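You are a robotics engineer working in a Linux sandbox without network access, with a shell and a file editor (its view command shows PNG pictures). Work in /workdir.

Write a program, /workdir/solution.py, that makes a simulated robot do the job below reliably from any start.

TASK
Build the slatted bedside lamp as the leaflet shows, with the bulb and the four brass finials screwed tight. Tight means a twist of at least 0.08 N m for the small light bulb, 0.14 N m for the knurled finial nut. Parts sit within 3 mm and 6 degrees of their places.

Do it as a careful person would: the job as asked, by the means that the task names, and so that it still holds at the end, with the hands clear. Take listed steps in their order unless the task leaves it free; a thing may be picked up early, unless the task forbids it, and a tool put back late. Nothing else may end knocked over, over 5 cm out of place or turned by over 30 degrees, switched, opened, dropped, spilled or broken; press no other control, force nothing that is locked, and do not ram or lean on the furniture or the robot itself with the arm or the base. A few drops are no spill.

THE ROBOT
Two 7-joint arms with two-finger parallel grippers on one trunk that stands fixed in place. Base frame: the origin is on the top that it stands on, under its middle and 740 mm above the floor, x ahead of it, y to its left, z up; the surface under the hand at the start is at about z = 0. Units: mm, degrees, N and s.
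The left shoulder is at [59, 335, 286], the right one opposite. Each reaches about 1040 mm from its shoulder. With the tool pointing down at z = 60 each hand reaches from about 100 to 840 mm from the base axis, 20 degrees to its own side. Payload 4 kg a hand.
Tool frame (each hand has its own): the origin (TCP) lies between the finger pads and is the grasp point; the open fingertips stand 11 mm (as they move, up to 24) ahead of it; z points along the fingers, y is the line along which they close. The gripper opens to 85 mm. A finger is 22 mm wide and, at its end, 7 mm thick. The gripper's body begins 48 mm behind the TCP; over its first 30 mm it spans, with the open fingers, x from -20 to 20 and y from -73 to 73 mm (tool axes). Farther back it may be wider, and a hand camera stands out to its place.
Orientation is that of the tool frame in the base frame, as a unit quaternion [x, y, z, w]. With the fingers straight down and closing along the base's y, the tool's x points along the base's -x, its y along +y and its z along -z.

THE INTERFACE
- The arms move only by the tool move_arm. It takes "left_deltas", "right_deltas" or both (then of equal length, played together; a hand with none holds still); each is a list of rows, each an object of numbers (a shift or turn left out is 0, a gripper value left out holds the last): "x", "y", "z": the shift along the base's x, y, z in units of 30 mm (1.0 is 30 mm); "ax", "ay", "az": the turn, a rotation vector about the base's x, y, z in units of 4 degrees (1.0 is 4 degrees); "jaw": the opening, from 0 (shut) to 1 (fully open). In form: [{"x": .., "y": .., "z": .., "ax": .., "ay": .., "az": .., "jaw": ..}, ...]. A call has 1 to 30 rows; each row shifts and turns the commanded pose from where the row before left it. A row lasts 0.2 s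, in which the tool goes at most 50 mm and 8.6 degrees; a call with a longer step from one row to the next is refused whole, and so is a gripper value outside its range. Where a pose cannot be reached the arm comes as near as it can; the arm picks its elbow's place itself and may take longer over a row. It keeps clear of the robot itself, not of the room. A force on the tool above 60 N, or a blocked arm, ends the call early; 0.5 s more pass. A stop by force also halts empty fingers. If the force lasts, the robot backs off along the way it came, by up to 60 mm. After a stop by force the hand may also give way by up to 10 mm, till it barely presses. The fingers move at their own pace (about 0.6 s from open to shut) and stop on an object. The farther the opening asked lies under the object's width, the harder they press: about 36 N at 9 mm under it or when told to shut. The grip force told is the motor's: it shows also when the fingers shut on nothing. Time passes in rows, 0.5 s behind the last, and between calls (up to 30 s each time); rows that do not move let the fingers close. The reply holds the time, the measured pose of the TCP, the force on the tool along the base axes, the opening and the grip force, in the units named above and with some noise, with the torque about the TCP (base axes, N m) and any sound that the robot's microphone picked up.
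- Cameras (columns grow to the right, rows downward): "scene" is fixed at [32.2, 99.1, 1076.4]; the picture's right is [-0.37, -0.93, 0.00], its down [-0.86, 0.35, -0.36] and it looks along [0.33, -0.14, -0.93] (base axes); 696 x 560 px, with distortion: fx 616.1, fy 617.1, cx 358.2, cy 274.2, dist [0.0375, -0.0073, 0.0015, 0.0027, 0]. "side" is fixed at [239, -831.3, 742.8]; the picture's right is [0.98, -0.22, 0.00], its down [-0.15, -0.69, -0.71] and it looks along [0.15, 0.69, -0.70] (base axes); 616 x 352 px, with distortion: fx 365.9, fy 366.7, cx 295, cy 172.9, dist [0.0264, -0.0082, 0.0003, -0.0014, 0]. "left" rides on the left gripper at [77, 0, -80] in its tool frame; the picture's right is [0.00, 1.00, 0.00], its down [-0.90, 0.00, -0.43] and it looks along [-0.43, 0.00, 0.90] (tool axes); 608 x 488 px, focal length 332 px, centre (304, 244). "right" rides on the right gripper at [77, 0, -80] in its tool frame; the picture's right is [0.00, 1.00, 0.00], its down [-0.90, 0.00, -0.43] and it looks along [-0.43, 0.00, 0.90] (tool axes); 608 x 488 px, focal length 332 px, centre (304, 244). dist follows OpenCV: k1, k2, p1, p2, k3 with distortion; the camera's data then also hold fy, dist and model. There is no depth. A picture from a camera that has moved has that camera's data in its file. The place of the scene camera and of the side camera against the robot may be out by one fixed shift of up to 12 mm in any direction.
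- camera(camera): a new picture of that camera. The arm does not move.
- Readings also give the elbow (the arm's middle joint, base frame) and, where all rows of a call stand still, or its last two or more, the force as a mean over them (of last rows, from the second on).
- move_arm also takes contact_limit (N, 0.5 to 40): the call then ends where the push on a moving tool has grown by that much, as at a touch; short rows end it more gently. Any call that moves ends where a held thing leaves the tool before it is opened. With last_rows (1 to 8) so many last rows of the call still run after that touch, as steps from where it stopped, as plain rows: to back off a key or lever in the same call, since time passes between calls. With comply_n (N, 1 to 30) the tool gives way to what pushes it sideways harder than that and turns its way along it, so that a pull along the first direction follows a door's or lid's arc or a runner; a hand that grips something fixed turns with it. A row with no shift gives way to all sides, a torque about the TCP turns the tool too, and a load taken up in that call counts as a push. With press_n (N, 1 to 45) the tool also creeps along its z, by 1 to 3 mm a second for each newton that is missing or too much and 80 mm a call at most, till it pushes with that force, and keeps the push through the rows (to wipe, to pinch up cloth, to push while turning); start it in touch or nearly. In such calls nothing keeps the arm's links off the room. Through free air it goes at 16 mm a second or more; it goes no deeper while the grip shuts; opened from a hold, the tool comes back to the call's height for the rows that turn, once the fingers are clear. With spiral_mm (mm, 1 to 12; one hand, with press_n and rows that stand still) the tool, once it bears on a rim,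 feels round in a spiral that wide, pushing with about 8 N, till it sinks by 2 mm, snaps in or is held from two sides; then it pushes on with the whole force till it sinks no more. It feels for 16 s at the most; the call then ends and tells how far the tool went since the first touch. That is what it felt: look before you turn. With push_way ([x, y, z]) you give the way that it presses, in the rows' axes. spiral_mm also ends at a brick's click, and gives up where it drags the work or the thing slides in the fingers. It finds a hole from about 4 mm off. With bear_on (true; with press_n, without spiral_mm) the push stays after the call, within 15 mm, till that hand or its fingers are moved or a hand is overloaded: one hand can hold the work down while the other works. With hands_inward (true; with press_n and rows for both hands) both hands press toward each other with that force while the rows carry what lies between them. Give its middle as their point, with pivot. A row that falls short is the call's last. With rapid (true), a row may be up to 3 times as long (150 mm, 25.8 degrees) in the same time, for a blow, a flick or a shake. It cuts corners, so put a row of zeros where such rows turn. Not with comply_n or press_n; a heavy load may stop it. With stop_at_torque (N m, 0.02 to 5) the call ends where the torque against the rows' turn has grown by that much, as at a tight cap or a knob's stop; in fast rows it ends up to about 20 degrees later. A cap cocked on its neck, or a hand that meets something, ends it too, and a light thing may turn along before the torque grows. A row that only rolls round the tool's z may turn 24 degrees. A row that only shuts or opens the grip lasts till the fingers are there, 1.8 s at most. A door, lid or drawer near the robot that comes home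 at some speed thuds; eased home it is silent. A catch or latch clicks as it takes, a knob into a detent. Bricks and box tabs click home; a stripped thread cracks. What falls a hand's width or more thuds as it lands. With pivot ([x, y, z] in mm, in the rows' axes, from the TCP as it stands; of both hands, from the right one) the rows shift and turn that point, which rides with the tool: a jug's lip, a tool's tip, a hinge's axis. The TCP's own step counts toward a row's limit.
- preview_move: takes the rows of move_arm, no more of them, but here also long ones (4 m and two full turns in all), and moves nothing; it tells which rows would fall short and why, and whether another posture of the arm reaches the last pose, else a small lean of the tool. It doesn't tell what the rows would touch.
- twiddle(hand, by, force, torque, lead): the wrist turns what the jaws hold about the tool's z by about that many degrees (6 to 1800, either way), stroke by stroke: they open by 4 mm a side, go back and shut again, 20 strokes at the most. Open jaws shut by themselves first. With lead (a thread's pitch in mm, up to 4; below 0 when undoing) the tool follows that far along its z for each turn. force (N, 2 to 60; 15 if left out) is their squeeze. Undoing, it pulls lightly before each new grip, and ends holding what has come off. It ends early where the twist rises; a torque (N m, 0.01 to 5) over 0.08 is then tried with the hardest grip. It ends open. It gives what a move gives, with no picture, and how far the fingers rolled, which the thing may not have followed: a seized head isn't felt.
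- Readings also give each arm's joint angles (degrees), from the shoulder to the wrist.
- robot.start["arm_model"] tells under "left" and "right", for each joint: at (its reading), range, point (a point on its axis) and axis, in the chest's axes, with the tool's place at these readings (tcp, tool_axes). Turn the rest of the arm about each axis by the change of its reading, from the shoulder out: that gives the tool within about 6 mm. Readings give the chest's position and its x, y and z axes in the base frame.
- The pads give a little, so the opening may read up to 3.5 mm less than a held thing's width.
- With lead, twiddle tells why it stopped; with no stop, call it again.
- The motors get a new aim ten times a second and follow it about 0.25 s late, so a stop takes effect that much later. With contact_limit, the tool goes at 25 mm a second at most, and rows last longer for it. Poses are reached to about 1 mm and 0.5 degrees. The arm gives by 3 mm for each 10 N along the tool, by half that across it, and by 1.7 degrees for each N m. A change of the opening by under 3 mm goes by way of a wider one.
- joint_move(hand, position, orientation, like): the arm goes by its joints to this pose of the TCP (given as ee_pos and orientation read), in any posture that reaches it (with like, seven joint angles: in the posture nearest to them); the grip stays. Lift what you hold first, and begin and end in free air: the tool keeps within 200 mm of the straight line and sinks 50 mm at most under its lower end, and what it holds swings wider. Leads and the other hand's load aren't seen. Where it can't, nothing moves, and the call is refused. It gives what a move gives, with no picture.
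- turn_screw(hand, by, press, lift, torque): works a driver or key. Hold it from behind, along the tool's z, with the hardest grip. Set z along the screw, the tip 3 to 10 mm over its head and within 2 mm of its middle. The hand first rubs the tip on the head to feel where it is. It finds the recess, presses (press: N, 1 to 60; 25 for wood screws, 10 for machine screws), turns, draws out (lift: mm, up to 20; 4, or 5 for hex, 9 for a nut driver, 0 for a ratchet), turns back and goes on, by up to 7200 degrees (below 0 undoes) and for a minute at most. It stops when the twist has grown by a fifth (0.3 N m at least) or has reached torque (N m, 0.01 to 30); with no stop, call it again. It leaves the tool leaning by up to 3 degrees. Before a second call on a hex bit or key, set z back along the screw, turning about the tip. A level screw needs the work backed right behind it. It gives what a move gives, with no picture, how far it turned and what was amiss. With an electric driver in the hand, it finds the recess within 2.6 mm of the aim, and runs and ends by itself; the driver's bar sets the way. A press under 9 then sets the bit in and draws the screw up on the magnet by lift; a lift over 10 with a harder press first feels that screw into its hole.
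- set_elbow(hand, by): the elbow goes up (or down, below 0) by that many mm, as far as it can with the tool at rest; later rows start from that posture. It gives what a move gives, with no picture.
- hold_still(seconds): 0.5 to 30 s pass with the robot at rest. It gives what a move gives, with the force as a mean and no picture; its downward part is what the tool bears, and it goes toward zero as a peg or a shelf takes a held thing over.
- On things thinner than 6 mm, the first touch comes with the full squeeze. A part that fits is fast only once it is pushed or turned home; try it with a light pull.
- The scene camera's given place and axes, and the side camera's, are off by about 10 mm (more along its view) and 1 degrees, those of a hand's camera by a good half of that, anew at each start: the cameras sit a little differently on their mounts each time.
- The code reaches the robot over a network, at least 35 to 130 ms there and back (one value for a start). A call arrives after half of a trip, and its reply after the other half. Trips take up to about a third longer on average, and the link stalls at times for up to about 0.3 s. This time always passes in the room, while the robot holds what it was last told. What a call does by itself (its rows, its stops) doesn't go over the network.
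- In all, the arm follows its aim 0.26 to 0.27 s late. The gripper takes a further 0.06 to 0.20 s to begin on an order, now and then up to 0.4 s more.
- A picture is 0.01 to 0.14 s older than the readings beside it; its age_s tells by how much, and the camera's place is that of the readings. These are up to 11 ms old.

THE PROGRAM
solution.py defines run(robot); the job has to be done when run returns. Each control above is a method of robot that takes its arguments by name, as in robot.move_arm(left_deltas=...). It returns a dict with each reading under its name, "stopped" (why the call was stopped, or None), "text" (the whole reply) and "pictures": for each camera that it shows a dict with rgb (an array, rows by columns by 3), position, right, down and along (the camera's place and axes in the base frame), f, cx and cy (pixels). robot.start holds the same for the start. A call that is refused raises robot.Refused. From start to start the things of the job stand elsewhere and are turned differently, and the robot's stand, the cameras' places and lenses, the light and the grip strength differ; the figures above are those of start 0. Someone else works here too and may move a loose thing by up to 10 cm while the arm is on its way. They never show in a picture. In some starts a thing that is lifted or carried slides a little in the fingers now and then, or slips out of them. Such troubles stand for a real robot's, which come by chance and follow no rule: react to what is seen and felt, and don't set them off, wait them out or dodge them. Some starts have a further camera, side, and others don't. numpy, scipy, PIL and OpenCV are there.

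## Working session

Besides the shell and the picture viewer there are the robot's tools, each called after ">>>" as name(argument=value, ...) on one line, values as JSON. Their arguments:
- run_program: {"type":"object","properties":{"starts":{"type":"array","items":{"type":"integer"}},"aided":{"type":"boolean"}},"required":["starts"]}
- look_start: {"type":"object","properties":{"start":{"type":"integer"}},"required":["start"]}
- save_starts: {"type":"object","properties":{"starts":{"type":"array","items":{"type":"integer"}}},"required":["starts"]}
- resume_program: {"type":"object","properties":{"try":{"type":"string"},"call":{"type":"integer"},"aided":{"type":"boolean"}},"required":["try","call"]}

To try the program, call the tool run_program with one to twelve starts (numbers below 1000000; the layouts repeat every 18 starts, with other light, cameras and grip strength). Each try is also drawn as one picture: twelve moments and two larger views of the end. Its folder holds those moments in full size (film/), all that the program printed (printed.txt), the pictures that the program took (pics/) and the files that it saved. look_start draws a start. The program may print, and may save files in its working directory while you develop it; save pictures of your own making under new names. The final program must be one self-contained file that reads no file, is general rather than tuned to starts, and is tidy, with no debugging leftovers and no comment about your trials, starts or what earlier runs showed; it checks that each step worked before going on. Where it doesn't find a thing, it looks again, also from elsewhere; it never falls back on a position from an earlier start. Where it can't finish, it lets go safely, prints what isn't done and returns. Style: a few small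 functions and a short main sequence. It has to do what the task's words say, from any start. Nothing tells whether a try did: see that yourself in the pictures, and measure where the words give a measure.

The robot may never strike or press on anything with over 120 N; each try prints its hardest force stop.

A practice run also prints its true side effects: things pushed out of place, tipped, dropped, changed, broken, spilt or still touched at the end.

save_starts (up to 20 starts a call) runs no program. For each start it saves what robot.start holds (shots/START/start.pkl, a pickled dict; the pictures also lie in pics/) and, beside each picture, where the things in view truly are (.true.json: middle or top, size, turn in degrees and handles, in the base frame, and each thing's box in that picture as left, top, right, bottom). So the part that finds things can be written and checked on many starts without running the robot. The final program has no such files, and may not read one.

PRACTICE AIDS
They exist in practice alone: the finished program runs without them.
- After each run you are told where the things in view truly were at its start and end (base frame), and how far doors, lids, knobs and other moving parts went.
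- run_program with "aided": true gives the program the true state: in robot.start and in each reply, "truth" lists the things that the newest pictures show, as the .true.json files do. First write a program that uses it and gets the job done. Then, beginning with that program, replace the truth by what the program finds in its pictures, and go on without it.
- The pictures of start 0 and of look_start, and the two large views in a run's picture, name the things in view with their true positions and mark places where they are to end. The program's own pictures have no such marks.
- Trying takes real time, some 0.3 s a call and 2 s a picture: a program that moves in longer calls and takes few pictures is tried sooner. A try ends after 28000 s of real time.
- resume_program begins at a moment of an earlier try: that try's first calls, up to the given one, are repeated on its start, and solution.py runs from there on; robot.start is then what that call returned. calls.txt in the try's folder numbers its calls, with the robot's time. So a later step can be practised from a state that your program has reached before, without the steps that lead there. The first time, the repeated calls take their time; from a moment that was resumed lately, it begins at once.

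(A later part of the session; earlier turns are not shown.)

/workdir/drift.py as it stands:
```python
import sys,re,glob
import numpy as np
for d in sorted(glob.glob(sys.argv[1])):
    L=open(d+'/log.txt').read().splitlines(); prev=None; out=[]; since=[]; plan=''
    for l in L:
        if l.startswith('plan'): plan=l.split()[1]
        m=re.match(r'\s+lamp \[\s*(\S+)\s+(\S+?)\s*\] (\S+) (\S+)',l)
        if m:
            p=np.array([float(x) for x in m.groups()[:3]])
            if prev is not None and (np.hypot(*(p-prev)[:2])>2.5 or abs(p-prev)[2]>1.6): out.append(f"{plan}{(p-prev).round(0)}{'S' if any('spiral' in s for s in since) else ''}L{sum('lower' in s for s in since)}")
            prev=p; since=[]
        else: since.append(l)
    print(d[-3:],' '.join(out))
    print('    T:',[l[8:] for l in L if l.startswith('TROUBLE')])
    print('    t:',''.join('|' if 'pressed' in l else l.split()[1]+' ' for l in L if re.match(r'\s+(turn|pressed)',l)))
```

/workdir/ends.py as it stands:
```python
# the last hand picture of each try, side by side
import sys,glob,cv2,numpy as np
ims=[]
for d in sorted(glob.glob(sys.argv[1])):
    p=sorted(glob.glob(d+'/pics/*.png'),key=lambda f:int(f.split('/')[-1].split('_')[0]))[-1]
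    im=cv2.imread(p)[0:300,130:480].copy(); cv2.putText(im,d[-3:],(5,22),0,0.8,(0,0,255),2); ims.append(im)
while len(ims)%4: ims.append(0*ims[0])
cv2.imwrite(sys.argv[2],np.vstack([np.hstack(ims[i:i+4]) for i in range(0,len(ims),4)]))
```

>>> run_program(starts=[416,417,418,419,420,421,422,423,424,425,426,427])

```text
start 416: the program ran to its end; ended at 1948 s after 758 calls; force stops 0; side effects: none; picture: runs/047_start416/film.png
truly, at the start (base frame, mm): lamp base middle [330.0, -100.0, 75.0], turned -90.0 degrees; frosted sleeve middle [144.0, -214.0, 52.0], turned 109.0 degrees; walnut slat middle [220.0, 368.0, 11.0], turned -122.0 degrees; walnut slat middle [184.0, 173.0, 11.0], turned -171.0 degrees; maple slat middle [408.0, -451.0, 11.0], turned 89.0 degrees; maple slat middle [187.0, -368.0, 11.0], turned 75.0 degrees; walnut slat middle [355.0, 349.0, 11.0], turned -26.0 degrees; walnut slat middle [234.0, 243.0, 11.0], turned -173.0 degrees; maple slat middle [177.0, -40.0, 11.0], turned 69.0 degrees; maple slat middle [531.0, -192.0, 11.0], turned -104.0 degrees; walnut slat middle [431.0, 106.0, 11.0], turned 0.0 degrees; walnut slat middle [467.0, -138.0, 11.0], turned 87.0 degrees; small light bulb middle [289.0, -413.0, 39.0], turned 157.0 degrees; knurled finial nut middle [317.0, -226.0, 11.0], turned 102.0 degrees; knurled finial nut middle [357.0, -304.0, 11.0], turned -12.0 degrees; knurled finial nut middle [459.0, -3.0, 11.0], turned 43.0 degrees
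truly, at the end (base frame, mm): lamp base middle [329.0, -101.0, 75.0], turned -92.0 degrees; frosted sleeve middle [329.0, -101.0, 82.0], turned 11.0 degrees; walnut slat middle [273.0, -100.0, 129.0], turned -92.0 degrees; walnut slat middle [273.0, -99.0, 85.0], turned -92.0 degrees; maple slat middle [331.0, -46.0, 107.0], turned 178.0 degrees; maple slat middle [327.0, -157.0, 107.0], turned 178.0 degrees; walnut slat middle [384.0, -104.0, 129.0], turned -92.0 degrees; walnut slat middle [385.0, -103.0, 85.0], turned -92.0 degrees; maple slat middle [331.0, -45.0, 63.0], turned -2.0 degrees; maple slat middle [327.0, -157.0, 63.0], turned 178.0 degrees; walnut slat middle [273.0, -99.0, 41.0], turned -92.0 degrees; walnut slat middle [385.0, -103.0, 41.0], turned 88.0 degrees; small light bulb middle [329.0, -101.0, 78.0], turned 109.0 degrees; knurled finial nut middle [275.0, -43.0, 151.0], turned -96.0 degrees; knurled finial nut middle [383.0, -159.0, 151.0], turned -42.0 degrees; knurled finial nut middle [271.0, -155.0, 151.0], turned -31.0 degrees

start 417: the program ran to its end; ended at 2026 s after 798 calls; force stops 0; side effects: none; picture: runs/047_start417/film.png
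truly, at the start (base frame, mm): lamp base middle [280.0, -148.0, 75.0], turned 10.0 degrees; frosted sleeve middle [398.0, -574.0, 52.0], turned 173.0 degrees; walnut slat middle [538.0, -47.0, 11.0], turned 98.0 degrees; walnut slat middle [231.0, 310.0, 11.0], turned 108.0 degrees; maple slat middle [607.0, -446.0, 11.0], turned 9.0 degrees; maple slat middle [188.0, -463.0, 11.0], turned -8.0 degrees; walnut slat middle [322.0, 249.0, 11.0], turned 110.0 degrees; walnut slat middle [207.0, 109.0, 11.0], turned -165.0 degrees; maple slat middle [292.0, -326.0, 11.0], turned -178.0 degrees; maple slat middle [243.0, -270.0, 11.0], turned 2.0 degrees; walnut slat middle [268.0, 37.0, 11.0], turned 12.0 degrees; walnut slat middle [309.0, -20.0, 11.0], turned 2.0 degrees; small light bulb middle [531.0, -195.0, 39.0], turned -2.0 degrees; knurled finial nut middle [523.0, 260.0, 11.0], turned -102.0 degrees; knurled finial nut middle [443.0, -108.0, 11.0], turned -127.0 degrees; knurled finial nut middle [376.0, 54.0, 11.0], turned -75.0 degrees
truly, at the end (base frame, mm): lamp base middle [280.0, -148.0, 75.0], turned 10.0 degrees; frosted sleeve middle [279.0, -146.0, 82.0], turned -141.0 degrees; walnut slat middle [290.0, -203.0, 85.0], turned 10.0 degrees; walnut slat middle [271.0, -92.0, 129.0], turned -170.0 degrees; maple slat middle [335.0, -138.0, 107.0], turned 100.0 degrees; maple slat middle [224.0, -157.0, 107.0], turned -80.0 degrees; walnut slat middle [289.0, -202.0, 129.0], turned -170.0 degrees; walnut slat middle [271.0, -92.0, 85.0], turned -170.0 degrees; maple slat middle [225.0, -157.0, 63.0], turned 100.0 degrees; maple slat middle [335.0, -138.0, 63.0], turned 100.0 degrees; walnut slat middle [271.0, -93.0, 41.0], turned 10.0 degrees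; walnut slat middle [289.0, -202.0, 41.0], turned -170.0 degrees; small light bulb middle [280.0, -148.0, 78.0], turned -8.0 degrees; knurled finial nut middle [344.0, -194.0, 151.0], turned -146.0 degrees; knurled finial nut middle [326.0, -83.0, 151.0], turned -179.0 degrees; knurled finial nut middle [215.0, -102.0, 151.0], turned -134.0 degrees

start 418: the program ran to its end; ended at 2292 s after 1004 calls; force stops 0; side effects: none; picture: runs/047_start418/film.png
truly, at the start (base frame, mm): lamp base middle [351.0, -92.0, 75.0], turned -96.0 degrees; frosted sleeve middle [649.0, -138.0, 52.0], turned 10.0 degrees; walnut slat middle [132.0, 119.0, 11.0], turned -163.0 degrees; walnut slat middle [372.0, 348.0, 11.0], turned 165.0 degrees; maple slat middle [337.0, -278.0, 11.0], turned 8.0 degrees; maple slat middle [261.0, -367.0, 11.0], turned -26.0 degrees; walnut slat middle [316.0, 228.0, 11.0], turned -5.0 degrees; walnut slat middle [352.0, 142.0, 11.0], turned -14.0 degrees; maple slat middle [650.0, -234.0, 11.0], turned -11.0 degrees; maple slat middle [244.0, -227.0, 11.0], turned 4.0 degrees; walnut slat middle [339.0, 51.0, 11.0], turned 161.0 degrees; walnut slat middle [511.0, -46.0, 11.0], turned 107.0 degrees; small light bulb middle [468.0, -375.0, 39.0], turned -79.0 degrees; knurled finial nut middle [456.0, 77.0, 11.0], turned -14.0 degrees; knurled finial nut middle [183.0, -123.0, 11.0], turned 171.0 degrees; knurled finial nut middle [485.0, 143.0, 11.0], turned -24.0 degrees
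truly, at the end (base frame, mm): lamp base middle [351.0, -90.0, 75.0], turned -96.0 degrees; frosted sleeve middle [350.0, -91.0, 82.0], turned -16.0 degrees; walnut slat middle [406.0, -96.0, 85.0], turned -96.0 degrees; walnut slat middle [295.0, -85.0, 129.0], turned 85.0 degrees; maple slat middle [345.0, -146.0, 63.0], turned -5.0 degrees; maple slat middle [346.0, -146.0, 107.0], turned -6.0 degrees; walnut slat middle [406.0, -96.0, 129.0], turned -96.0 degrees; walnut slat middle [295.0, -85.0, 85.0], turned -95.0 degrees; maple slat middle [356.0, -35.0, 107.0], turned -5.0 degrees; maple slat middle [356.0, -35.0, 63.0], turned -6.0 degrees; walnut slat middle [406.0, -95.0, 41.0], turned 85.0 degrees; walnut slat middle [295.0, -85.0, 41.0], turned 85.0 degrees; small light bulb middle [351.0, -90.0, 78.0], turned 101.0 degrees; knurled finial nut middle [289.0, -141.0, 151.0], turned -109.0 degrees; knurled finial nut middle [300.0, -29.0, 151.0], turned 116.0 degrees; knurled finial nut middle [401.0, -151.0, 151.0], turned -127.0 degrees

start 419: the program ran to its end; ended at 2820 s after 1340 calls; force stops 0; side effects: none; picture: runs/047_start419/film.png
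truly, at the start (base frame, mm): lamp base middle [366.0, -18.0, 75.0], turned -82.0 degrees; frosted sleeve middle [236.0, -179.0, 52.0], turned 40.0 degrees; walnut slat middle [381.0, 400.0, 11.0], turned -99.0 degrees; walnut slat middle [261.0, 309.0, 11.0], turned -4.0 degrees; maple slat middle [368.0, -486.0, 11.0], turned -116.0 degrees; maple slat middle [477.0, -315.0, 11.0], turned -15.0 degrees; walnut slat middle [295.0, 236.0, 11.0], turned -21.0 degrees; walnut slat middle [423.0, 144.0, 11.0], turned 174.0 degrees; maple slat middle [515.0, -8.0, 11.0], turned -98.0 degrees; maple slat middle [567.0, -179.0, 11.0], turned -29.0 degrees; walnut slat middle [143.0, 27.0, 11.0], turned -171.0 degrees; walnut slat middle [491.0, 369.0, 11.0], turned -147.0 degrees; small light bulb middle [339.0, -337.0, 39.0], turned -96.0 degrees; knurled finial nut middle [455.0, 190.0, 11.0], turned 100.0 degrees; knurled finial nut middle [538.0, 124.0, 11.0], turned 83.0 degrees; knurled finial nut middle [191.0, -56.0, 11.0], turned 30.0 degrees
truly, at the end (base frame, mm): lamp base middle [366.0, -19.0, 75.0], turned -81.0 degrees; frosted sleeve middle [367.0, -20.0, 82.0], turned 5.0 degrees; walnut slat middle [311.0, -28.0, 129.0], turned 99.0 degrees; walnut slat middle [421.0, -10.0, 85.0], turned -81.0 degrees; maple slat middle [358.0, 36.0, 107.0], turned 9.0 degrees; maple slat middle [375.0, -74.0, 107.0], turned 9.0 degrees; walnut slat middle [310.0, -28.0, 85.0], turned 98.0 degrees; walnut slat middle [422.0, -11.0, 41.0], turned 98.0 degrees; maple slat middle [358.0, 36.0, 63.0], turned -171.0 degrees; maple slat middle [375.0, -74.0, 63.0], turned 8.0 degrees; walnut slat middle [311.0, -28.0, 41.0], turned 99.0 degrees; walnut slat middle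 [421.0, -10.0, 129.0], turned 99.0 degrees; small light bulb middle [366.0, -19.0, 78.0], turned -93.0 degrees; knurled finial nut middle [430.0, -66.0, 151.0], turned 20.0 degrees; knurled finial nut middle [319.0, -83.0, 151.0], turned 48.0 degrees; knurled finial nut middle [302.0, 28.0, 151.0], turned 25.0 degrees

start 420: the program ran to its end; ended at 1885 s after 751 calls; force stops 0; side effects: none; picture: runs/047_start420/film.png
truly, at the start (base frame, mm): lamp base middle [368.0, -228.0, 75.0], turned -179.0 degrees; frosted sleeve middle [375.0, -636.0, 52.0], turned -154.0 degrees; walnut slat middle [214.0, 218.0, 11.0], turned -142.0 degrees; walnut slat middle [428.0, 155.0, 11.0], turned -137.0 degrees; maple slat middle [519.0, -592.0, 11.0], turned -75.0 degrees; maple slat middle [556.0, -355.0, 11.0], turned -157.0 degrees; walnut slat middle [399.0, 44.0, 11.0], turned 178.0 degrees; walnut slat middle [269.0, -13.0, 11.0], turned 2.0 degrees; maple slat middle [294.0, -469.0, 11.0], turned -172.0 degrees; maple slat middle [168.0, -601.0, 11.0], turned -155.0 degrees; walnut slat middle [229.0, -67.0, 11.0], turned 8.0 degrees; walnut slat middle [187.0, -250.0, 11.0], turned 46.0 degrees; small light bulb middle [548.0, -452.0, 39.0], turned -47.0 degrees; knurled finial nut middle [494.0, -114.0, 11.0], turned -10.0 degrees; knurled finial nut middle [540.0, -258.0, 11.0], turned -161.0 degrees; knurled finial nut middle [531.0, 99.0, 11.0], turned -46.0 degrees
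truly, at the end (base frame, mm): lamp base middle [368.0, -228.0, 75.0], turned -179.0 degrees; frosted sleeve middle [368.0, -228.0, 82.0], turned -103.0 degrees; walnut slat middle [367.0, -172.0, 129.0], turned -179.0 degrees; walnut slat middle [369.0, -284.0, 129.0], turned -179.0 degrees; maple slat middle [311.0, -229.0, 107.0], turned 91.0 degrees; maple slat middle [424.0, -227.0, 63.0], turned -89.0 degrees; walnut slat middle [368.0, -284.0, 85.0], turned -179.0 degrees; walnut slat middle [367.0, -172.0, 85.0], turned 2.0 degrees; maple slat middle [312.0, -230.0, 63.0], turned 92.0 degrees; maple slat middle [423.0, -227.0, 107.0], turned 91.0 degrees; walnut slat middle [366.0, -172.0, 41.0], turned 1.0 degrees; walnut slat middle [369.0, -284.0, 41.0], turned 1.0 degrees; small light bulb middle [368.0, -228.0, 78.0], turned -25.0 degrees; knurled finial nut middle [310.0, -174.0, 151.0], turned -57.0 degrees; knurled finial nut middle [313.0, -285.0, 151.0], turned 168.0 degrees; knurled finial nut middle [425.0, -283.0, 151.0], turned 144.0 degrees

start 421: the program ran to its end; ended at 2184 s after 925 calls; force stops 0; side effects: none; picture: runs/047_start421/film.png
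truly, at the start (base frame, mm): lamp base middle [339.0, -97.0, 75.0], turned -94.0 degrees; frosted sleeve middle [509.0, -364.0, 52.0], turned 41.0 degrees; walnut slat middle [443.0, 290.0, 11.0], turned 139.0 degrees; walnut slat middle [205.0, 258.0, 11.0], turned -5.0 degrees; maple slat middle [276.0, -403.0, 11.0], turned 0.0 degrees; maple slat middle [282.0, -303.0, 11.0], turned -28.0 degrees; walnut slat middle [473.0, -23.0, 11.0], turned -75.0 degrees; walnut slat middle [350.0, 174.0, 11.0], turned -9.0 degrees; maple slat middle [291.0, -483.0, 11.0], turned 3.0 degrees; maple slat middle [178.0, -119.0, 11.0], turned -53.0 degrees; walnut slat middle [53.0, 86.0, 11.0], turned 2.0 degrees; walnut slat middle [194.0, 41.0, 11.0], turned -7.0 degrees; small light bulb middle [149.0, -269.0, 39.0], turned -33.0 degrees; knurled finial nut middle [289.0, 369.0, 11.0], turned -19.0 degrees; knurled finial nut middle [396.0, 66.0, 11.0], turned 100.0 degrees; knurled finial nut middle [290.0, 320.0, 11.0], turned 105.0 degrees
truly, at the end (base frame, mm): lamp base middle [340.0, -98.0, 75.0], turned -95.0 degrees; frosted sleeve middle [340.0, -99.0, 82.0], turned 129.0 degrees; walnut slat middle [284.0, -93.0, 129.0], turned 84.0 degrees; walnut slat middle [395.0, -104.0, 129.0], turned 85.0 degrees; maple slat middle [334.0, -154.0, 107.0], turned -5.0 degrees; maple slat middle [334.0, -154.0, 63.0], turned 175.0 degrees; walnut slat middle [395.0, -104.0, 41.0], turned -95.0 degrees; walnut slat middle [284.0, -93.0, 85.0], turned -95.0 degrees; maple slat middle [345.0, -43.0, 107.0], turned -6.0 degrees; maple slat middle [344.0, -42.0, 63.0], turned -5.0 degrees; walnut slat middle [395.0, -103.0, 85.0], turned -95.0 degrees; walnut slat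 middle [283.0, -93.0, 41.0], turned -96.0 degrees; small light bulb middle [340.0, -98.0, 78.0], turned -168.0 degrees; knurled finial nut middle [390.0, -159.0, 151.0], turned 116.0 degrees; knurled finial nut middle [289.0, -37.0, 151.0], turned 26.0 degrees; knurled finial nut middle [278.0, -149.0, 151.0], turned 82.0 degrees

start 422: the program ran to its end; ended at 1907 s after 761 calls; force stops 0; side effects: none; picture: runs/047_start422/film.png
truly, at the start (base frame, mm): lamp base middle [380.0, -50.0, 75.0], turned -90.0 degrees; frosted sleeve middle [517.0, -439.0, 52.0], turned 13.0 degrees; walnut slat middle [423.0, 281.0, 11.0], turned 173.0 degrees; walnut slat middle [501.0, -11.0, 11.0], turned -87.0 degrees; maple slat middle [314.0, -236.0, 11.0], turned -4.0 degrees; maple slat middle [382.0, -459.0, 11.0], turned -177.0 degrees; walnut slat middle [284.0, 79.0, 11.0], turned -175.0 degrees; walnut slat middle [329.0, 208.0, 11.0], turned 8.0 degrees; maple slat middle [574.0, -116.0, 11.0], turned 109.0 degrees; maple slat middle [290.0, -339.0, 11.0], turned 12.0 degrees; walnut slat middle [278.0, 145.0, 11.0], turned 12.0 degrees; walnut slat middle [142.0, 211.0, 11.0], turned -5.0 degrees; small light bulb middle [316.0, -178.0, 39.0], turned -25.0 degrees; knurled finial nut middle [199.0, -121.0, 11.0], turned 75.0 degrees; knurled finial nut middle [462.0, 172.0, 11.0], turned -103.0 degrees; knurled finial nut middle [258.0, 339.0, 11.0], turned 124.0 degrees
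truly, at the end (base frame, mm): lamp base middle [381.0, -51.0, 75.0], turned -91.0 degrees; frosted sleeve middle [381.0, -51.0, 82.0], turned 33.0 degrees; walnut slat middle [436.0, -52.0, 129.0], turned 89.0 degrees; walnut slat middle [437.0, -52.0, 41.0], turned -91.0 degrees; maple slat middle [382.0, 6.0, 63.0], turned -1.0 degrees; maple slat middle [382.0, 5.0, 107.0], turned 179.0 degrees; walnut slat middle [325.0, -50.0, 41.0], turned 89.0 degrees; walnut slat middle [437.0, -51.0, 85.0], turned -91.0 degrees; maple slat middle [381.0, -106.0, 63.0], turned -1.0 degrees; maple slat middle [380.0, -106.0, 107.0], turned 179.0 degrees; walnut slat middle [325.0, -50.0, 85.0], turned -90.0 degrees; walnut slat middle [325.0, -50.0, 129.0], turned 89.0 degrees; small light bulb middle [381.0, -51.0, 78.0], turned 58.0 degrees; knurled finial nut middle [326.0, 6.0, 151.0], turned 74.0 degrees; knurled finial nut middle [324.0, -106.0, 151.0], turned 160.0 degrees; knurled finial nut middle [436.0, -107.0, 151.0], turned -32.0 degrees

start 423: the program ran to its end; ended at 1806 s after 714 calls; force stops 0; side effects: none; picture: runs/047_start423/film.png
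truly, at the start (base frame, mm): lamp base middle [295.0, -103.0, 75.0], turned 113.0 degrees; frosted sleeve middle [455.0, -315.0, 52.0], turned 174.0 degrees; walnut slat middle [215.0, 429.0, 11.0], turned 94.0 degrees; walnut slat middle [475.0, 182.0, 11.0], turned 57.0 degrees; maple slat middle [273.0, -353.0, 11.0], turned 5.0 degrees; maple slat middle [305.0, -436.0, 11.0], turned -12.0 degrees; walnut slat middle [188.0, 224.0, 11.0], turned 179.0 degrees; walnut slat middle [246.0, 160.0, 11.0], turned 25.0 degrees; maple slat middle [253.0, -298.0, 11.0], turned 176.0 degrees; maple slat middle [96.0, -127.0, 11.0], turned 151.0 degrees; walnut slat middle [353.0, 306.0, 11.0], turned -89.0 degrees; walnut slat middle [441.0, -23.0, 11.0], turned -86.0 degrees; small light bulb middle [621.0, -246.0, 39.0], turned 21.0 degrees; knurled finial nut middle [518.0, 395.0, 11.0], turned -101.0 degrees; knurled finial nut middle [507.0, -71.0, 11.0], turned -135.0 degrees; knurled finial nut middle [296.0, 78.0, 11.0], turned -84.0 degrees
truly, at the end (base frame, mm): lamp base middle [296.0, -103.0, 75.0], turned 112.0 degrees; frosted sleeve middle [296.0, -104.0, 82.0], turned -172.0 degrees; walnut slat middle [244.0, -123.0, 129.0], turned 112.0 degrees; walnut slat middle [244.0, -123.0, 85.0], turned -68.0 degrees; maple slat middle [317.0, -155.0, 107.0], turned 22.0 degrees; maple slat middle [275.0, -51.0, 107.0], turned 22.0 degrees; walnut slat middle [348.0, -81.0, 85.0], turned -68.0 degrees; walnut slat middle [244.0, -124.0, 41.0], turned -68.0 degrees; maple slat middle [275.0, -51.0, 63.0], turned -158.0 degrees; maple slat middle [317.0, -154.0, 63.0], turned -158.0 degrees; walnut slat middle [347.0, -82.0, 129.0], turned -68.0 degrees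; walnut slat middle [348.0, -82.0, 41.0], turned -68.0 degrees; small light bulb middle [296.0, -103.0, 78.0], turned 43.0 degrees; knurled finial nut middle [327.0, -30.0, 151.0], turned 140.0 degrees; knurled finial nut middle [265.0, -176.0, 151.0], turned 166.0 degrees; knurled finial nut middle [223.0, -72.0, 151.0], turned -156.0 degrees

start 424: the program ran to its end; ended at 1877 s after 732 calls; force stops 0; side effects: none; picture: runs/047_start424/film.png
truly, at the start (base frame, mm): lamp base middle [394.0, -101.0, 75.0], turned 179.0 degrees; frosted sleeve middle [364.0, -259.0, 52.0], turned 177.0 degrees; walnut slat middle [219.0, 275.0, 11.0], turned 45.0 degrees; walnut slat middle [369.0, 260.0, 11.0], turned 89.0 degrees; maple slat middle [272.0, -549.0, 11.0], turned 116.0 degrees; maple slat middle [252.0, -351.0, 11.0], turned -159.0 degrees; walnut slat middle [225.0, 84.0, 11.0], turned 2.0 degrees; walnut slat middle [452.0, 163.0, 11.0], turned -60.0 degrees; maple slat middle [602.0, -207.0, 11.0], turned 171.0 degrees; maple slat middle [559.0, -352.0, 11.0], turned 48.0 degrees; walnut slat middle [329.0, 34.0, 11.0], turned -4.0 degrees; walnut slat middle [205.0, -138.0, 11.0], turned 60.0 degrees; small light bulb middle [526.0, -37.0, 39.0], turned -160.0 degrees; knurled finial nut middle [423.0, 274.0, 11.0], turned 67.0 degrees; knurled finial nut middle [436.0, 56.0, 11.0], turned 132.0 degrees; knurled finial nut middle [516.0, -103.0, 11.0], turned 118.0 degrees
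truly, at the end (base frame, mm): lamp base middle [393.0, -100.0, 75.0], turned 180.0 degrees; frosted sleeve middle [393.0, -100.0, 82.0], turned 164.0 degrees; walnut slat middle [394.0, -157.0, 129.0], turned 0.0 degrees; walnut slat middle [393.0, -45.0, 129.0], turned 180.0 degrees; maple slat middle [337.0, -101.0, 107.0], turned -90.0 degrees; maple slat middle [449.0, -101.0, 63.0], turned 90.0 degrees; walnut slat middle [393.0, -157.0, 85.0], turned 0.0 degrees; walnut slat middle [394.0, -45.0, 85.0], turned 0.0 degrees; maple slat middle [337.0, -100.0, 63.0], turned -90.0 degrees; maple slat middle [449.0, -101.0, 107.0], turned 90.0 degrees; walnut slat middle [394.0, -44.0, 41.0], turned 0.0 degrees; walnut slat middle [393.0, -156.0, 41.0], turned 180.0 degrees; small light bulb middle [393.0, -100.0, 78.0], turned 58.0 degrees; knurled finial nut middle [337.0, -44.0, 151.0], turned -40.0 degrees; knurled finial nut middle [449.0, -157.0, 151.0], turned 56.0 degrees; knurled finial nut middle [337.0, -156.0, 151.0], turned 104.0 degrees

start 425: the program ran to its end; ended at 2392 s after 1392 calls; force stops 0; side effects: none; picture: runs/047_start425/film.png
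truly, at the start (base frame, mm): lamp base middle [380.0, -50.0, 75.0], turned -90.0 degrees; frosted sleeve middle [547.0, -380.0, 52.0], turned 100.0 degrees; walnut slat middle [400.0, 312.0, 11.0], turned -179.0 degrees; walnut slat middle [226.0, 327.0, 11.0], turned -144.0 degrees; maple slat middle [284.0, -417.0, 11.0], turned -72.0 degrees; maple slat middle [444.0, -427.0, 11.0], turned -111.0 degrees; walnut slat middle [302.0, 247.0, 11.0], turned 0.0 degrees; walnut slat middle [310.0, 178.0, 11.0], turned -7.0 degrees; maple slat middle [191.0, -265.0, 11.0], turned 173.0 degrees; maple slat middle [305.0, -196.0, 11.0], turned -11.0 degrees; walnut slat middle [297.0, 128.0, 11.0], turned -5.0 degrees; walnut slat middle [186.0, -22.0, 11.0], turned -62.0 degrees; small light bulb middle [514.0, -113.0, 39.0], turned -156.0 degrees; knurled finial nut middle [406.0, 97.0, 11.0], turned 116.0 degrees; knurled finial nut middle [492.0, 196.0, 11.0], turned 29.0 degrees; knurled finial nut middle [243.0, 80.0, 11.0], turned 42.0 degrees
truly, at the end (base frame, mm): lamp base middle [380.0, -50.0, 75.0], turned -91.0 degrees; frosted sleeve middle [379.0, -49.0, 82.0], turned 103.0 degrees; walnut slat middle [400.0, 312.0, 11.0], turned -179.0 degrees; walnut slat middle [226.0, 327.0, 11.0], turned -144.0 degrees; maple slat middle [379.0, -106.0, 63.0], turned 180.0 degrees; maple slat middle [379.0, -105.0, 107.0], turned -1.0 degrees; walnut slat middle [436.0, -51.0, 85.0], turned -91.0 degrees; walnut slat middle [324.0, -50.0, 85.0], turned -91.0 degrees; maple slat middle [381.0, 6.0, 63.0], turned 179.0 degrees; maple slat middle [363.0, -164.0, 11.0], turned -12.0 degrees; walnut slat middle [324.0, -50.0, 41.0], turned -91.0 degrees; walnut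 slat middle [436.0, -51.0, 41.0], turned -90.0 degrees; small light bulb middle [380.0, -50.0, 78.0], turned -133.0 degrees; knurled finial nut middle [406.0, 97.0, 11.0], turned 116.0 degrees; knurled finial nut middle [492.0, 196.0, 11.0], turned 29.0 degrees; knurled finial nut middle [243.0, 80.0, 11.0], turned 42.0 degrees
Stopped, as no suitable part is in sight and in reach. Not mounted: maple, walnut, walnut, nut, nut, nut, nut

start 426: the program ran to its end; ended at 1824 s after 723 calls; force stops 0; side effects: none; picture: runs/047_start426/film.png
truly, at the start (base frame, mm): lamp base middle [268.0, -140.0, 75.0], turned 90.0 degrees; frosted sleeve middle [571.0, -388.0, 52.0], turned -134.0 degrees; walnut slat middle [398.0, 316.0, 11.0], turned 39.0 degrees; walnut slat middle [216.0, 141.0, 11.0], turned 2.0 degrees; maple slat middle [408.0, -580.0, 11.0], turned 180.0 degrees; maple slat middle [203.0, -400.0, 11.0], turned 169.0 degrees; walnut slat middle [257.0, 210.0, 11.0], turned -13.0 degrees; walnut slat middle [299.0, 98.0, 11.0], turned -5.0 degrees; maple slat middle [573.0, -288.0, 11.0], turned 179.0 degrees; maple slat middle [375.0, -299.0, 11.0], turned -166.0 degrees; walnut slat middle [287.0, 34.0, 11.0], turned 4.0 degrees; walnut slat middle [328.0, -28.0, 11.0], turned -4.0 degrees; small light bulb middle [513.0, -148.0, 39.0], turned 149.0 degrees; knurled finial nut middle [409.0, -104.0, 11.0], turned 162.0 degrees; knurled finial nut middle [415.0, -153.0, 11.0], turned 160.0 degrees; knurled finial nut middle [423.0, 157.0, 11.0], turned -93.0 degrees
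truly, at the end (base frame, mm): lamp base middle [268.0, -141.0, 75.0], turned 89.0 degrees; frosted sleeve middle [268.0, -140.0, 82.0], turned -127.0 degrees; walnut slat middle [211.0, -139.0, 129.0], turned -91.0 degrees; walnut slat middle [323.0, -142.0, 85.0], turned 89.0 degrees; maple slat middle [268.0, -84.0, 107.0], turned 179.0 degrees; maple slat middle [267.0, -196.0, 63.0], turned -1.0 degrees; walnut slat middle [323.0, -141.0, 129.0], turned 89.0 degrees; walnut slat middle [211.0, -139.0, 85.0], turned -91.0 degrees; maple slat middle [267.0, -197.0, 107.0], turned 179.0 degrees; maple slat middle [269.0, -85.0, 63.0], turned 179.0 degrees; walnut slat middle [211.0, -139.0, 41.0], turned -91.0 degrees; walnut slat middle [324.0, -141.0, 41.0], turned -91.0 degrees; small light bulb middle [268.0, -141.0, 78.0], turned 121.0 degrees; knurled finial nut middle [213.0, -84.0, 151.0], turned 89.0 degrees; knurled finial nut middle [211.0, -196.0, 151.0], turned 104.0 degrees; knurled finial nut middle [325.0, -85.0, 151.0], turned 159.0 degrees

start 427: the program ran to its end; ended at 1882 s after 729 calls; force stops 0; side effects: none; picture: runs/047_start427/film.png
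truly, at the start (base frame, mm): lamp base middle [359.0, -43.0, 75.0], turned -71.0 degrees; frosted sleeve middle [562.0, -346.0, 52.0], turned -24.0 degrees; walnut slat middle [429.0, 397.0, 11.0], turned 11.0 degrees; walnut slat middle [402.0, 302.0, 11.0], turned -19.0 degrees; maple slat middle [236.0, -424.0, 11.0], turned -137.0 degrees; maple slat middle [171.0, -224.0, 11.0], turned 81.0 degrees; walnut slat middle [516.0, 133.0, 11.0], turned -109.0 degrees; walnut slat middle [326.0, 236.0, 11.0], turned -173.0 degrees; maple slat middle [575.0, -178.0, 11.0], turned -42.0 degrees; maple slat middle [336.0, -244.0, 11.0], turned -132.0 degrees; walnut slat middle [240.0, 143.0, 11.0], turned -2.0 degrees; walnut slat middle [178.0, -17.0, 11.0], turned 112.0 degrees; small light bulb middle [538.0, -58.0, 39.0], turned -64.0 degrees; knurled finial nut middle [470.0, 236.0, 11.0], turned 168.0 degrees; knurled finial nut middle [219.0, 240.0, 11.0], turned -159.0 degrees; knurled finial nut middle [286.0, 325.0, 11.0], turned -41.0 degrees
truly, at the end (base frame, mm): lamp base middle [358.0, -44.0, 75.0], turned -73.0 degrees; frosted sleeve middle [359.0, -46.0, 82.0], turned -13.0 degrees; walnut slat middle [304.0, -60.0, 129.0], turned -73.0 degrees; walnut slat middle [411.0, -28.0, 129.0], turned -73.0 degrees; maple slat middle [342.0, 9.0, 107.0], turned 17.0 degrees; maple slat middle [374.0, -97.0, 107.0], turned 17.0 degrees; walnut slat middle [305.0, -61.0, 85.0], turned -73.0 degrees; walnut slat middle [412.0, -27.0, 85.0], turned 107.0 degrees; maple slat middle [374.0, -98.0, 63.0], turned 17.0 degrees; maple slat middle [342.0, 10.0, 63.0], turned -163.0 degrees; walnut slat middle [304.0, -60.0, 41.0], turned -73.0 degrees; walnut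 slat middle [412.0, -28.0, 41.0], turned 107.0 degrees; small light bulb middle [358.0, -44.0, 78.0], turned -61.0 degrees; knurled finial nut middle [321.0, -114.0, 151.0], turned 79.0 degrees; knurled finial nut middle [428.0, -81.0, 151.0], turned 115.0 degrees; knurled finial nut middle [396.0, 26.0, 151.0], turned 136.0 degrees
```

```bash
cd /workdir && python drift.py 'runs/047*' && echo && grep -n "plan\|TROUBLE\|survey\|search\|inspect\|aside\|>" runs/047_start425/log.txt | cut -c1-240 | tail -70
```

```text
416 bulb[ -0.   0. 358.]L1
    T: []
    t: |0.15 0.33 |0.14 0.15 0.07 0.07 0.02 0.06 0.09 0.17 0.2 0.14 0.12 0.19 |0.2 0.2 |0.16 0.2 0.21 |0.22 0.21 
417 
    T: []
    t: |0.17 0.15 |0.18 0.25 |0.25 0.27 |0.18 0.21 0.23 |0.22 0.26 
418 
    T: ['no suitable part is in sight and in reach @102.5', 'no suitable part is in sight and in reach @339.8']
    t: |0.14 0.15 |0.23 0.2 |0.19 0.22 |0.26 0.31 |0.21 0.27 
419 
    T: ['a part slipped out of the fingers @520.8', 'a part slipped out of the fingers @662.5', 'a part slipped out of the fingers @899.4', 'a part slipped out of the fingers @1296.9', 'a part slipped out of the fingers @1493.8']
    t: |0.15 0.13 |0.13 0.19 0.18 0.17 0.12 0.13 0.11 0.03 0.03 0.08 0.16 0.12 |0.17 0.18 0.2 0.13 0.13 0.11 0.05 0.03 0.03 0.12 0.17 0.14 |0.17 0.16 0.17 0.1 0.09 0.1 0.09 0.04 0.04 0.05 0.17 0.18 |0.18 0.19 0.2 0.15 0.15 0.14 0.1 0.01 0.04 0.07 0.12 0.15 
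420 
    T: []
    t: |0.16 0.12 |0.29 0.38 |0.14 0.23 0.27 |0.18 0.15 0.12 0.11 0.17 0.18 0.2 0.28 |0.2 0.2 
421 bulb[ 0.  0. -2.]L1
    T: ['the arm fell short @108.4']
    t: |0.18 0.18 |0.21 0.3 |0.25 0.17 |0.22 0.25 |0.13 0.24 0.24 
422 bulb[  0.  -0. 359.]L1
    T: []
    t: |0.16 0.15 |0.18 0.14 0.12 0.09 0.17 0.12 0.25 0.12 0.29 |0.17 0.17 0.16 0.12 0.1 0.14 0.24 0.29 |0.19 0.2 0.25 |0.13 0.27 
423 
    T: []
    t: |0.13 0.17 |0.15 0.15 0.17 0.23 |0.19 0.27 |0.19 0.24 |0.18 0.22 
424 
    T: []
    t: |0.2 0.19 |0.18 0.12 0.12 0.09 0.09 0.04 0.02 0.0 0.1 0.12 0.19 0.15 |0.17 0.15 0.11 0.16 0.08 0.05 0.05 0.02 0.04 0.12 0.09 0.08 |0.16 0.1 0.1 0.11 0.06 0.13 0.03 0.06 0.07 0.05 0.04 0.06 0.18 0.12 0.08 0.09 0.08 0.02 0.1 0.13 0.14 0.16 0.18 0.22 |0.14 0.18 0.11 0.11 0.06 0.05 0.06 0.01 0.08 0.14 0.15 0.16 
425 bulb[ -0.  -0. 359.]L1
    T: ['a part slipped out of the fingers @636.6', 'a part slipped out of the fingers @962.7', 'no suitable part is in sight and in reach @1348.3', 'no suitable part is in sight and in reach @1482.2', 'no suitable part is in sight and in reach @1655.5', 'no suitable part is in sight and in reach @1837.7', 'no suitable part is in sight and in reach @2018.7', 'no suitable part is in sight and in reach @2199.8', 'no suitable part is in sight and in reach @2378.0']
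    t: |0.18 0.15 
426 
    T: []
    t: |0.14 0.14 |0.21 0.23 |0.22 0.27 |0.22 0.2 |0.12 0.08 0.04 -0.03 0.15 0.17 0.23 
427 bulb[ 0. -1. -2.]L1
    T: []
    t: |0.15 0.15 |0.33 0.33 |0.27 0.23 |0.19 0.29 |0.18 0.29 

4:survey [379.14 -49.98   0.  ] -269.98 17 []
5:plan bulb [ 513. -113.] right -201 True 10 [ 0.  0. 52.] 0 23.4 @80.8
18:    > the twist at the wrist rose to the torque asked for None [380.27 -50.02  92.91] 63.5
24:plan sleeve [ 546. -380.] right -180 True 9 [  0.   0. 100.] 0 220.65 @245.2
34:    > stopped in row 3 (right hand): it sank and bears again, or is held from two None [374.46 -51.11 130.91] 56.5
39:plan walnut [186. -22.] left -242 True 8 [ 0.  0. 30.] 0 57.3 @305.9
51:plan walnut [297. 128.] left -185 True 15 [ 0.  0. 30.] 0 14.33 @364.0
64:plan maple [ 304. -196.] right -191 True 8 [ 0.  0. 30.] 0 24.16 @419.3
67:plan maple [ 190. -265.] left -187 True 11 [ 0.  0. 30.] 0 32.76 @441.7
80:plan maple [ 283. -417.] right -252 False 78 [30.  0. 30.] 0 99.9 @504.9
85:  aside [ 330. -450.    0.] 45.0 49.95
88:plan maple [ 329. -449.] right -135 True 8 [ 0.  0. 30.] 0 59.79 @550.0
100:plan walnut [310. 178.] left -187 True 8 [ 0.  0. 30.] 0 28.65 @607.8
105:TROUBLE a part slipped out of the fingers @636.6
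106:survey [378.98 -50.15   0.  ] 89.34 11 []
107:  inspect walnut [305. 163.  11.] 4 False [305. 164.  11.] 0 0.89
108:  inspect maple [ 362. -164.   11.] 6 False [ 362. -163.   11.] 0 0.87
109:plan walnut [305. 164.] left -174 True 8 [ 0.  0. 30.] 0 42.97 @817.8
123:plan walnut [302. 247.] left -180 True 7 [ 0.  0. 30.] 0 30.76 @882.6
136:plan maple [ 443. -427.] right -111 True 10 [ 0.  0. 30.] 0 144.11 @934.1
141:TROUBLE a part slipped out of the fingers @962.7
142:survey [379.62 -49.22   0.  ] 89.17 8 ['maple']
143:  inspect maple [ 362. -164.   11.] 6 False [ 362. -164.   11.] 0 0.85
145:  search maple [ 470. -436.   24.]0.70
146:  inspect maple [ 470. -436.   24.] 6 True [ 472. -437.    8.] 0 0.89
147:plan mapleL [ 472. -437.] right -119 True 10 [ 0.  0. 30.] 0 140.39 @1210.1
154:  aside [510.  60.   0.] -90.0 34.38
157:plan maple [511.  61.] left -270 True 14 [-10.   0.  30.] 0 25.78 @1279.9
171:TROUBLE no suitable part is in sight and in reach @1348.3
172:survey [379.45 -49.87   0.  ] 89.28 8 []
173:  inspect maple [ 361. -164.   11.] 6 False [ 362. -163.   11.] 0 0.87
174:TROUBLE no suitable part is in sight and in reach @1482.2
175:survey [379.45 -49.87   0.  ] 89.28 8 []
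176:  inspect maple [ 361. -164.   11.] 6 False [ 362. -163.   11.] 0 0.84
177:TROUBLE no suitable part is in sight and in reach @1655.5
178:survey [379.45 -49.87   0.  ] 89.28 8 []
179:  inspect maple [ 362. -164.   11.] 6 False [ 362. -163.   11.] 0 0.84
180:TROUBLE no suitable part is in sight and in reach @1837.7
181:survey [379.45 -49.87   0.  ] 89.28 8 []
182:  inspect maple [ 362. -164.   11.] 6 False [ 362. -163.   11.] 0 0.85
183:TROUBLE no suitable part is in sight and in reach @2018.7
184:survey [379.45 -49.87   0.  ] 89.28 8 []
185:  inspect maple [ 361. -164.   11.] 6 False [ 362. -164.   11.] 0 0.89
186:TROUBLE no suitable part is in sight and in reach @2199.8
187:survey [379.45 -49.87   0.  ] 89.28 8 []
188:  inspect maple [ 362. -164.   11.] 6 False [ 362. -163.   11.] 0 0.85
189:TROUBLE no suitable part is in sight and in reach @2378.0
```

View /workdir/runs/047_start425/film.png

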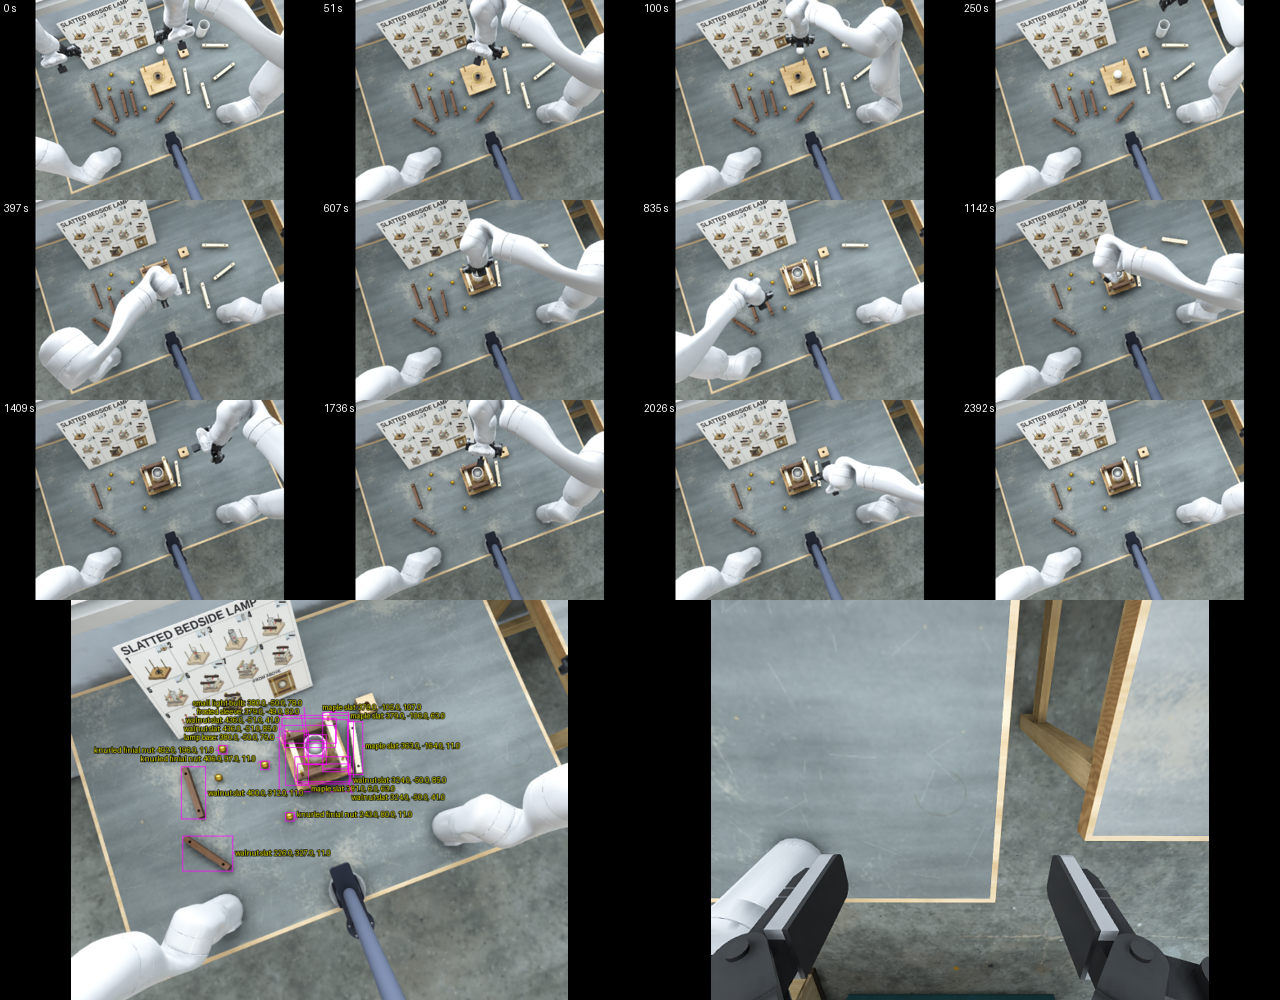

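```bash
cd /workdir && sed -n 62,68p runs/047_start425/log.txt | cut -c1-200; echo ==418; grep -n "plan\|TROUBLE\|survey\|search\|inspect\|aside\|seen\|make room" runs/047_start418/log.txt | cut -c1-220 | head -30; echo ==421; sed -n 1,16p runs/047_start421/log.txt | cut -c1-200; echo ==424; grep -n "plan nut\|twiddle\|>\|pressed\|  in \|held" runs/047_start424/log.txt | tail -42 | cut -c1-200
```

```text
  lamp [380.72 -49.54] 89.46 0.75
  check 1 [-0.4  -0.16  0.37] 1.0
plan maple [ 304. -196.] right -191 True 8 [ 0.  0. 30.] 0 24.16 @419.3
  seen True [ 0.12 -0.22] -0.05 1.0
  seen False [0. 0.] 0.0 0.0
plan maple [ 190. -265.] left -187 True 11 [ 0.  0. 30.] 0 32.76 @441.7
  seen True [ 1.12 -0.37] 0.2 0.99
==418
4:survey [349.62 -91.75   0.  ] 84.2 17 []
5:plan bulb [ 467. -374.] right -192 True 8 [ 0.  0. 53.] 0 160.65 @78.3
6:  seen True [-0.19  0.24] 0.38 1.0
7:  seen False [-4.76  6.33] 0.0 0.02
8:TROUBLE no suitable part is in sight and in reach @102.5
9:survey [349.62 -91.75   0.  ] 84.2 17 []
10:  inspect bulb [ 379. -427.   49.] 6 False [ 385. -419.   20.] 73 0.71
11:plan bulbT [ 385. -419.] right 26 False 108 [-16.  -0.  59.] 35 32.38 @230.2
12:  seen False [0.4  0.23] 0.0 0.87
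13:  seen False [0.39 0.28] 0.0 1.0
15:  aside [ 390. -450.    0.] 90.0 45.19
18:  inspect bulb [ 391. -449.   49.] 6 False [ 391. -451.   20.] 74 0.0
19:TROUBLE no suitable part is in sight and in reach @339.8
20:survey [349.62 -91.75   0.  ] 84.2 17 []
21:  inspect bulb [ 290. -521.   49.] 6 False [ 297. -510.   20.] 72 0.69
22:plan bulbT [ 297. -510.] right 51 False 107 [-8.  0. 56.] 32 81.67 @503.3
23:  seen False [-0.01  0.27] 0.0 0.92
24:  seen False [0.1  0.44] 0.0 0.96
26:  aside [ 390. -450.    0.] 90.0 48.05
29:  inspect bulb [ 390. -450.   49.] 6 False [ 391. -451.   49.] 0 0.78
30:plan bulb [ 391. -451.] right -198 True 7 [ 0.  0. 52.] 0 210.39 @609.6
31:  seen True [ 0.4  -0.18] 0.44 1.0
32:  seen True [ 0.05 -0.31] 0.06 0.83
49:plan sleeve [ 648. -138.] right -73 True 11 [  0.   0. 100.] 0 28.65 @758.4
50:  seen True [-0.71 -0.92] 0.46 1.0
51:  seen False [0.21 0.06] 0.0 0.96
61:plan walnut [338.  51.] left -199 True 10 [ 0.  0. 30.] 0 19.68 @811.3
62:  seen True [ 0.24 -0.13] -0.03 0.98
63:  seen False [-0.22 -0.12] 0.03 0.94
74:plan walnut [510. -45.] left -253 True 10 [ 0.  0. 30.] 0 25.78 @872.1
==421
mount [ 5.78  6.44  1.54 -0.46 -0.79  0.1 ] 108 0.11
mount [-3.01 -4.   -5.59 -0.17  0.01 -0.09] 76 0.14
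grain 1.87 3.18
survey [339.36 -97.35   0.  ] 86.38 17 []
plan bulb [ 149. -269.] left -155 True 29 [ 0.  0. 53.] 0 9.84 @78.4
TROUBLE the arm fell short @108.4
survey [339.36 -97.35   0.  ] 86.38 17 []
plan bulb [ 148. -269.] left -169 False 86 [-1.  0. 53.] 15 28.27 @191.9
  seen False [-0.94 -0.87] 0.0 0.64
  seen False [-0.21 -0.05] 0.0 0.71
  at [-0.52  0.02 -0.56]
  held 42.7 [0.25 0.38] 0.0 0.75
  aside [ 150. -240.    0.] -180.0 34.38
  slide 42.7 [0.   0.   0.17] 0.0 0.65 [-0.48 -0.16 -0.1 ]
  lower -6 0.4
plan bulb [ 151. -240.] left -150 True 12 [ 0.  0. 52.] 0 27.51 @240.0
==424
84:  held 16.3 [0.16 0.8 ] 0.01 0.99
96:  held 15.9 [0.16 0.91] -0.09 0.97
108:  held 15.9 [0.36 0.94] 0.09 0.93
120:  held 15.7 [0.2  0.23] 0.13 0.99
132:  held 15.9 [0.46 0.42] 0.01 1.0
145:  held 16.0 [0.43 0.75] 0.13 0.98
157:  held 16.3 [-0.32  0.04] 0.05 1.0
166:plan nut [ 516. -103.] right -187 True 67 [ 0.  0. 28.] 0 5.73 @864.1
170:  held 21.5 [0.06 0.29] 0.0 0.9
175:  in [-0.29 -0.05] -181
176:  pressed 145.43
177:  twiddle 930.0 142.9 34.0
178:  twiddle 900.0 140.7 33.6
179:    > the twist at the wrist rose to the torque asked for None [ 334.87 -156.7   168.45] 33.6
180:  twiddle 372.0 140.5 33.6
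195:plan nut [436.  55.] left -221 True 9 [ 0.  0. 28.] 0 23.4 @1105.1
199:  held 21.6 [0.34 1.16] 0.0 0.66
205:  in [0.24 0.39] 89
206:  pressed 145.29
207:  twiddle 850.0 143.3 33.9
208:  twiddle 910.0 140.0 33.8
209:    > the twist at the wrist rose to the torque asked for None [ 449.41 -160.34  166.01] 32.6
210:  twiddle 405.0 138.9 32.6
225:plan nut [159. 178.] right -106 True 9 [ 0.  0. 28.] 0 46.81 @1350.0
229:  held 22.2 [0.04 0.23] 0.0 1.0
234:  in [ 0.49 -0.83] -181
235:  pressed 145.83
236:  twiddle 890.0 143.2 34.0
237:  twiddle 900.0 141.4 33.2
238:    > the twist at the wrist rose to the torque asked for None [450.02 -46.61 168.59] 32.6
239:  twiddle 405.0 139.9 32.6
252:    > the twist at the wrist rose to the torque asked for None [450.22 -46.21 165.39] 32.3
253:  twiddle 1.0 136.7 32.3
268:plan nut [422. 273.] left -186 True 8 [ 0.  0. 28.] 0 97.41 @1616.8
272:  held 21.0 [-0.08  1.32] 0.0 0.77
278:    > stopped in row 3 (left hand): it sank and bears again, or is held from two  None [338.41 -44.79 172.87] 21.0
280:  in [0.28 1.31] 90
281:  pressed 145.46
282:  twiddle 890.0 143.8 32.4
283:  twiddle 900.0 141.0 32.4
284:    > the twist at the wrist rose to the torque asked for None [337.81 -44.29 167.47] 32.4
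285:  twiddle 373.0 140.1 32.4
```

```bash
cd /workdir && python ends.py 'runs/047*' v/ends47.png; cat probe_torque.py; grep -n "twiddle" runs/047_start424/calls.txt | tail -14 | cut -c1-260; ls runs/047_start424 | head
```

```text
def true_yaw(arm, name):
    r = arm.robot.camera(camera=arm.side)
    near = [t for t in r.get("truth", []) if name in t["name"] and norm(np.array(t["centre"][:2]) - arm.tool.pos[:2]) < 20]
    base = [(t["centre"][:2], t["yaw"]) for t in r.get("truth", []) if "base" in t["name"]]
    return (near[0]["yaw"], near[0]["centre"][2]) if near else None, base

def roll(arm, name, step, n, **options):
    z = arm.tool.rot.apply([0, 0, 1]); y0 = arm.tool.yaw
    row = dict(zip(("ax", "ay", "az"), (z * step / 4).tolist()))
    r = arm.robot.move_arm(**{f"{arm.side}_deltas": [row] * n}, **options); arm.read(r)
    log("  wrist", step, n, wrap(arm.tool.yaw - y0), r[f"{arm.side}_wrist_torque"][2], r[f"{arm.side}_finger_force"], (r["stopped"] or "")[:40], *true_yaw(arm, name))

def twid(arm, name, torque, lead, by=180, force=15):
    r = arm.robot.twiddle(hand=arm.side, by=by, force=force, lead=lead, torque=torque); arm.read(r)
    log("twiddle", str(torque), force, r["fingers rolled"], r["stopped"], r.get("sound"), *true_yaw(arm, name))

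def run(robot):
    table = Table(robot)
    arm = min(table.arms, key=lambda a: a.tool.pos[2])
    log("bulb", *true_yaw(arm, "bulb"), arm.tool.pos)
    arm.grip(0); roll(arm, "bulb", -8, 5); roll(arm, "bulb", 8, 1)
    for i in range(16): roll(arm, "bulb", 4, 1, press_n=10)
    log(arm.tool.pos, arm.gap)
    for i in range(4): roll(arm, "bulb", 4, 1)
    for i in range(6): roll(arm, "bulb", 4, 1, press_n=22)
    log(arm.tool.pos, arm.gap)
78:78 236.6 s twiddle
536:536 968.7 s twiddle
537:537 1040.7 s twiddle
538:538 1089.5 s twiddle
588:588 1214.3 s twiddle
589:589 1285.0 s twiddle
590:590 1334.7 s twiddle
639:639 1458.2 s twiddle
640:640 1529.6 s twiddle
641:641 1579.6 s twiddle
655:655 1601.1 s twiddle
706:706 1732.9 s twiddle
707:707 1803.7 s twiddle
708:708 1852.2 s twiddle
calls.txt
film
film.png
log.txt
pics
printed.txt
solution.py
```

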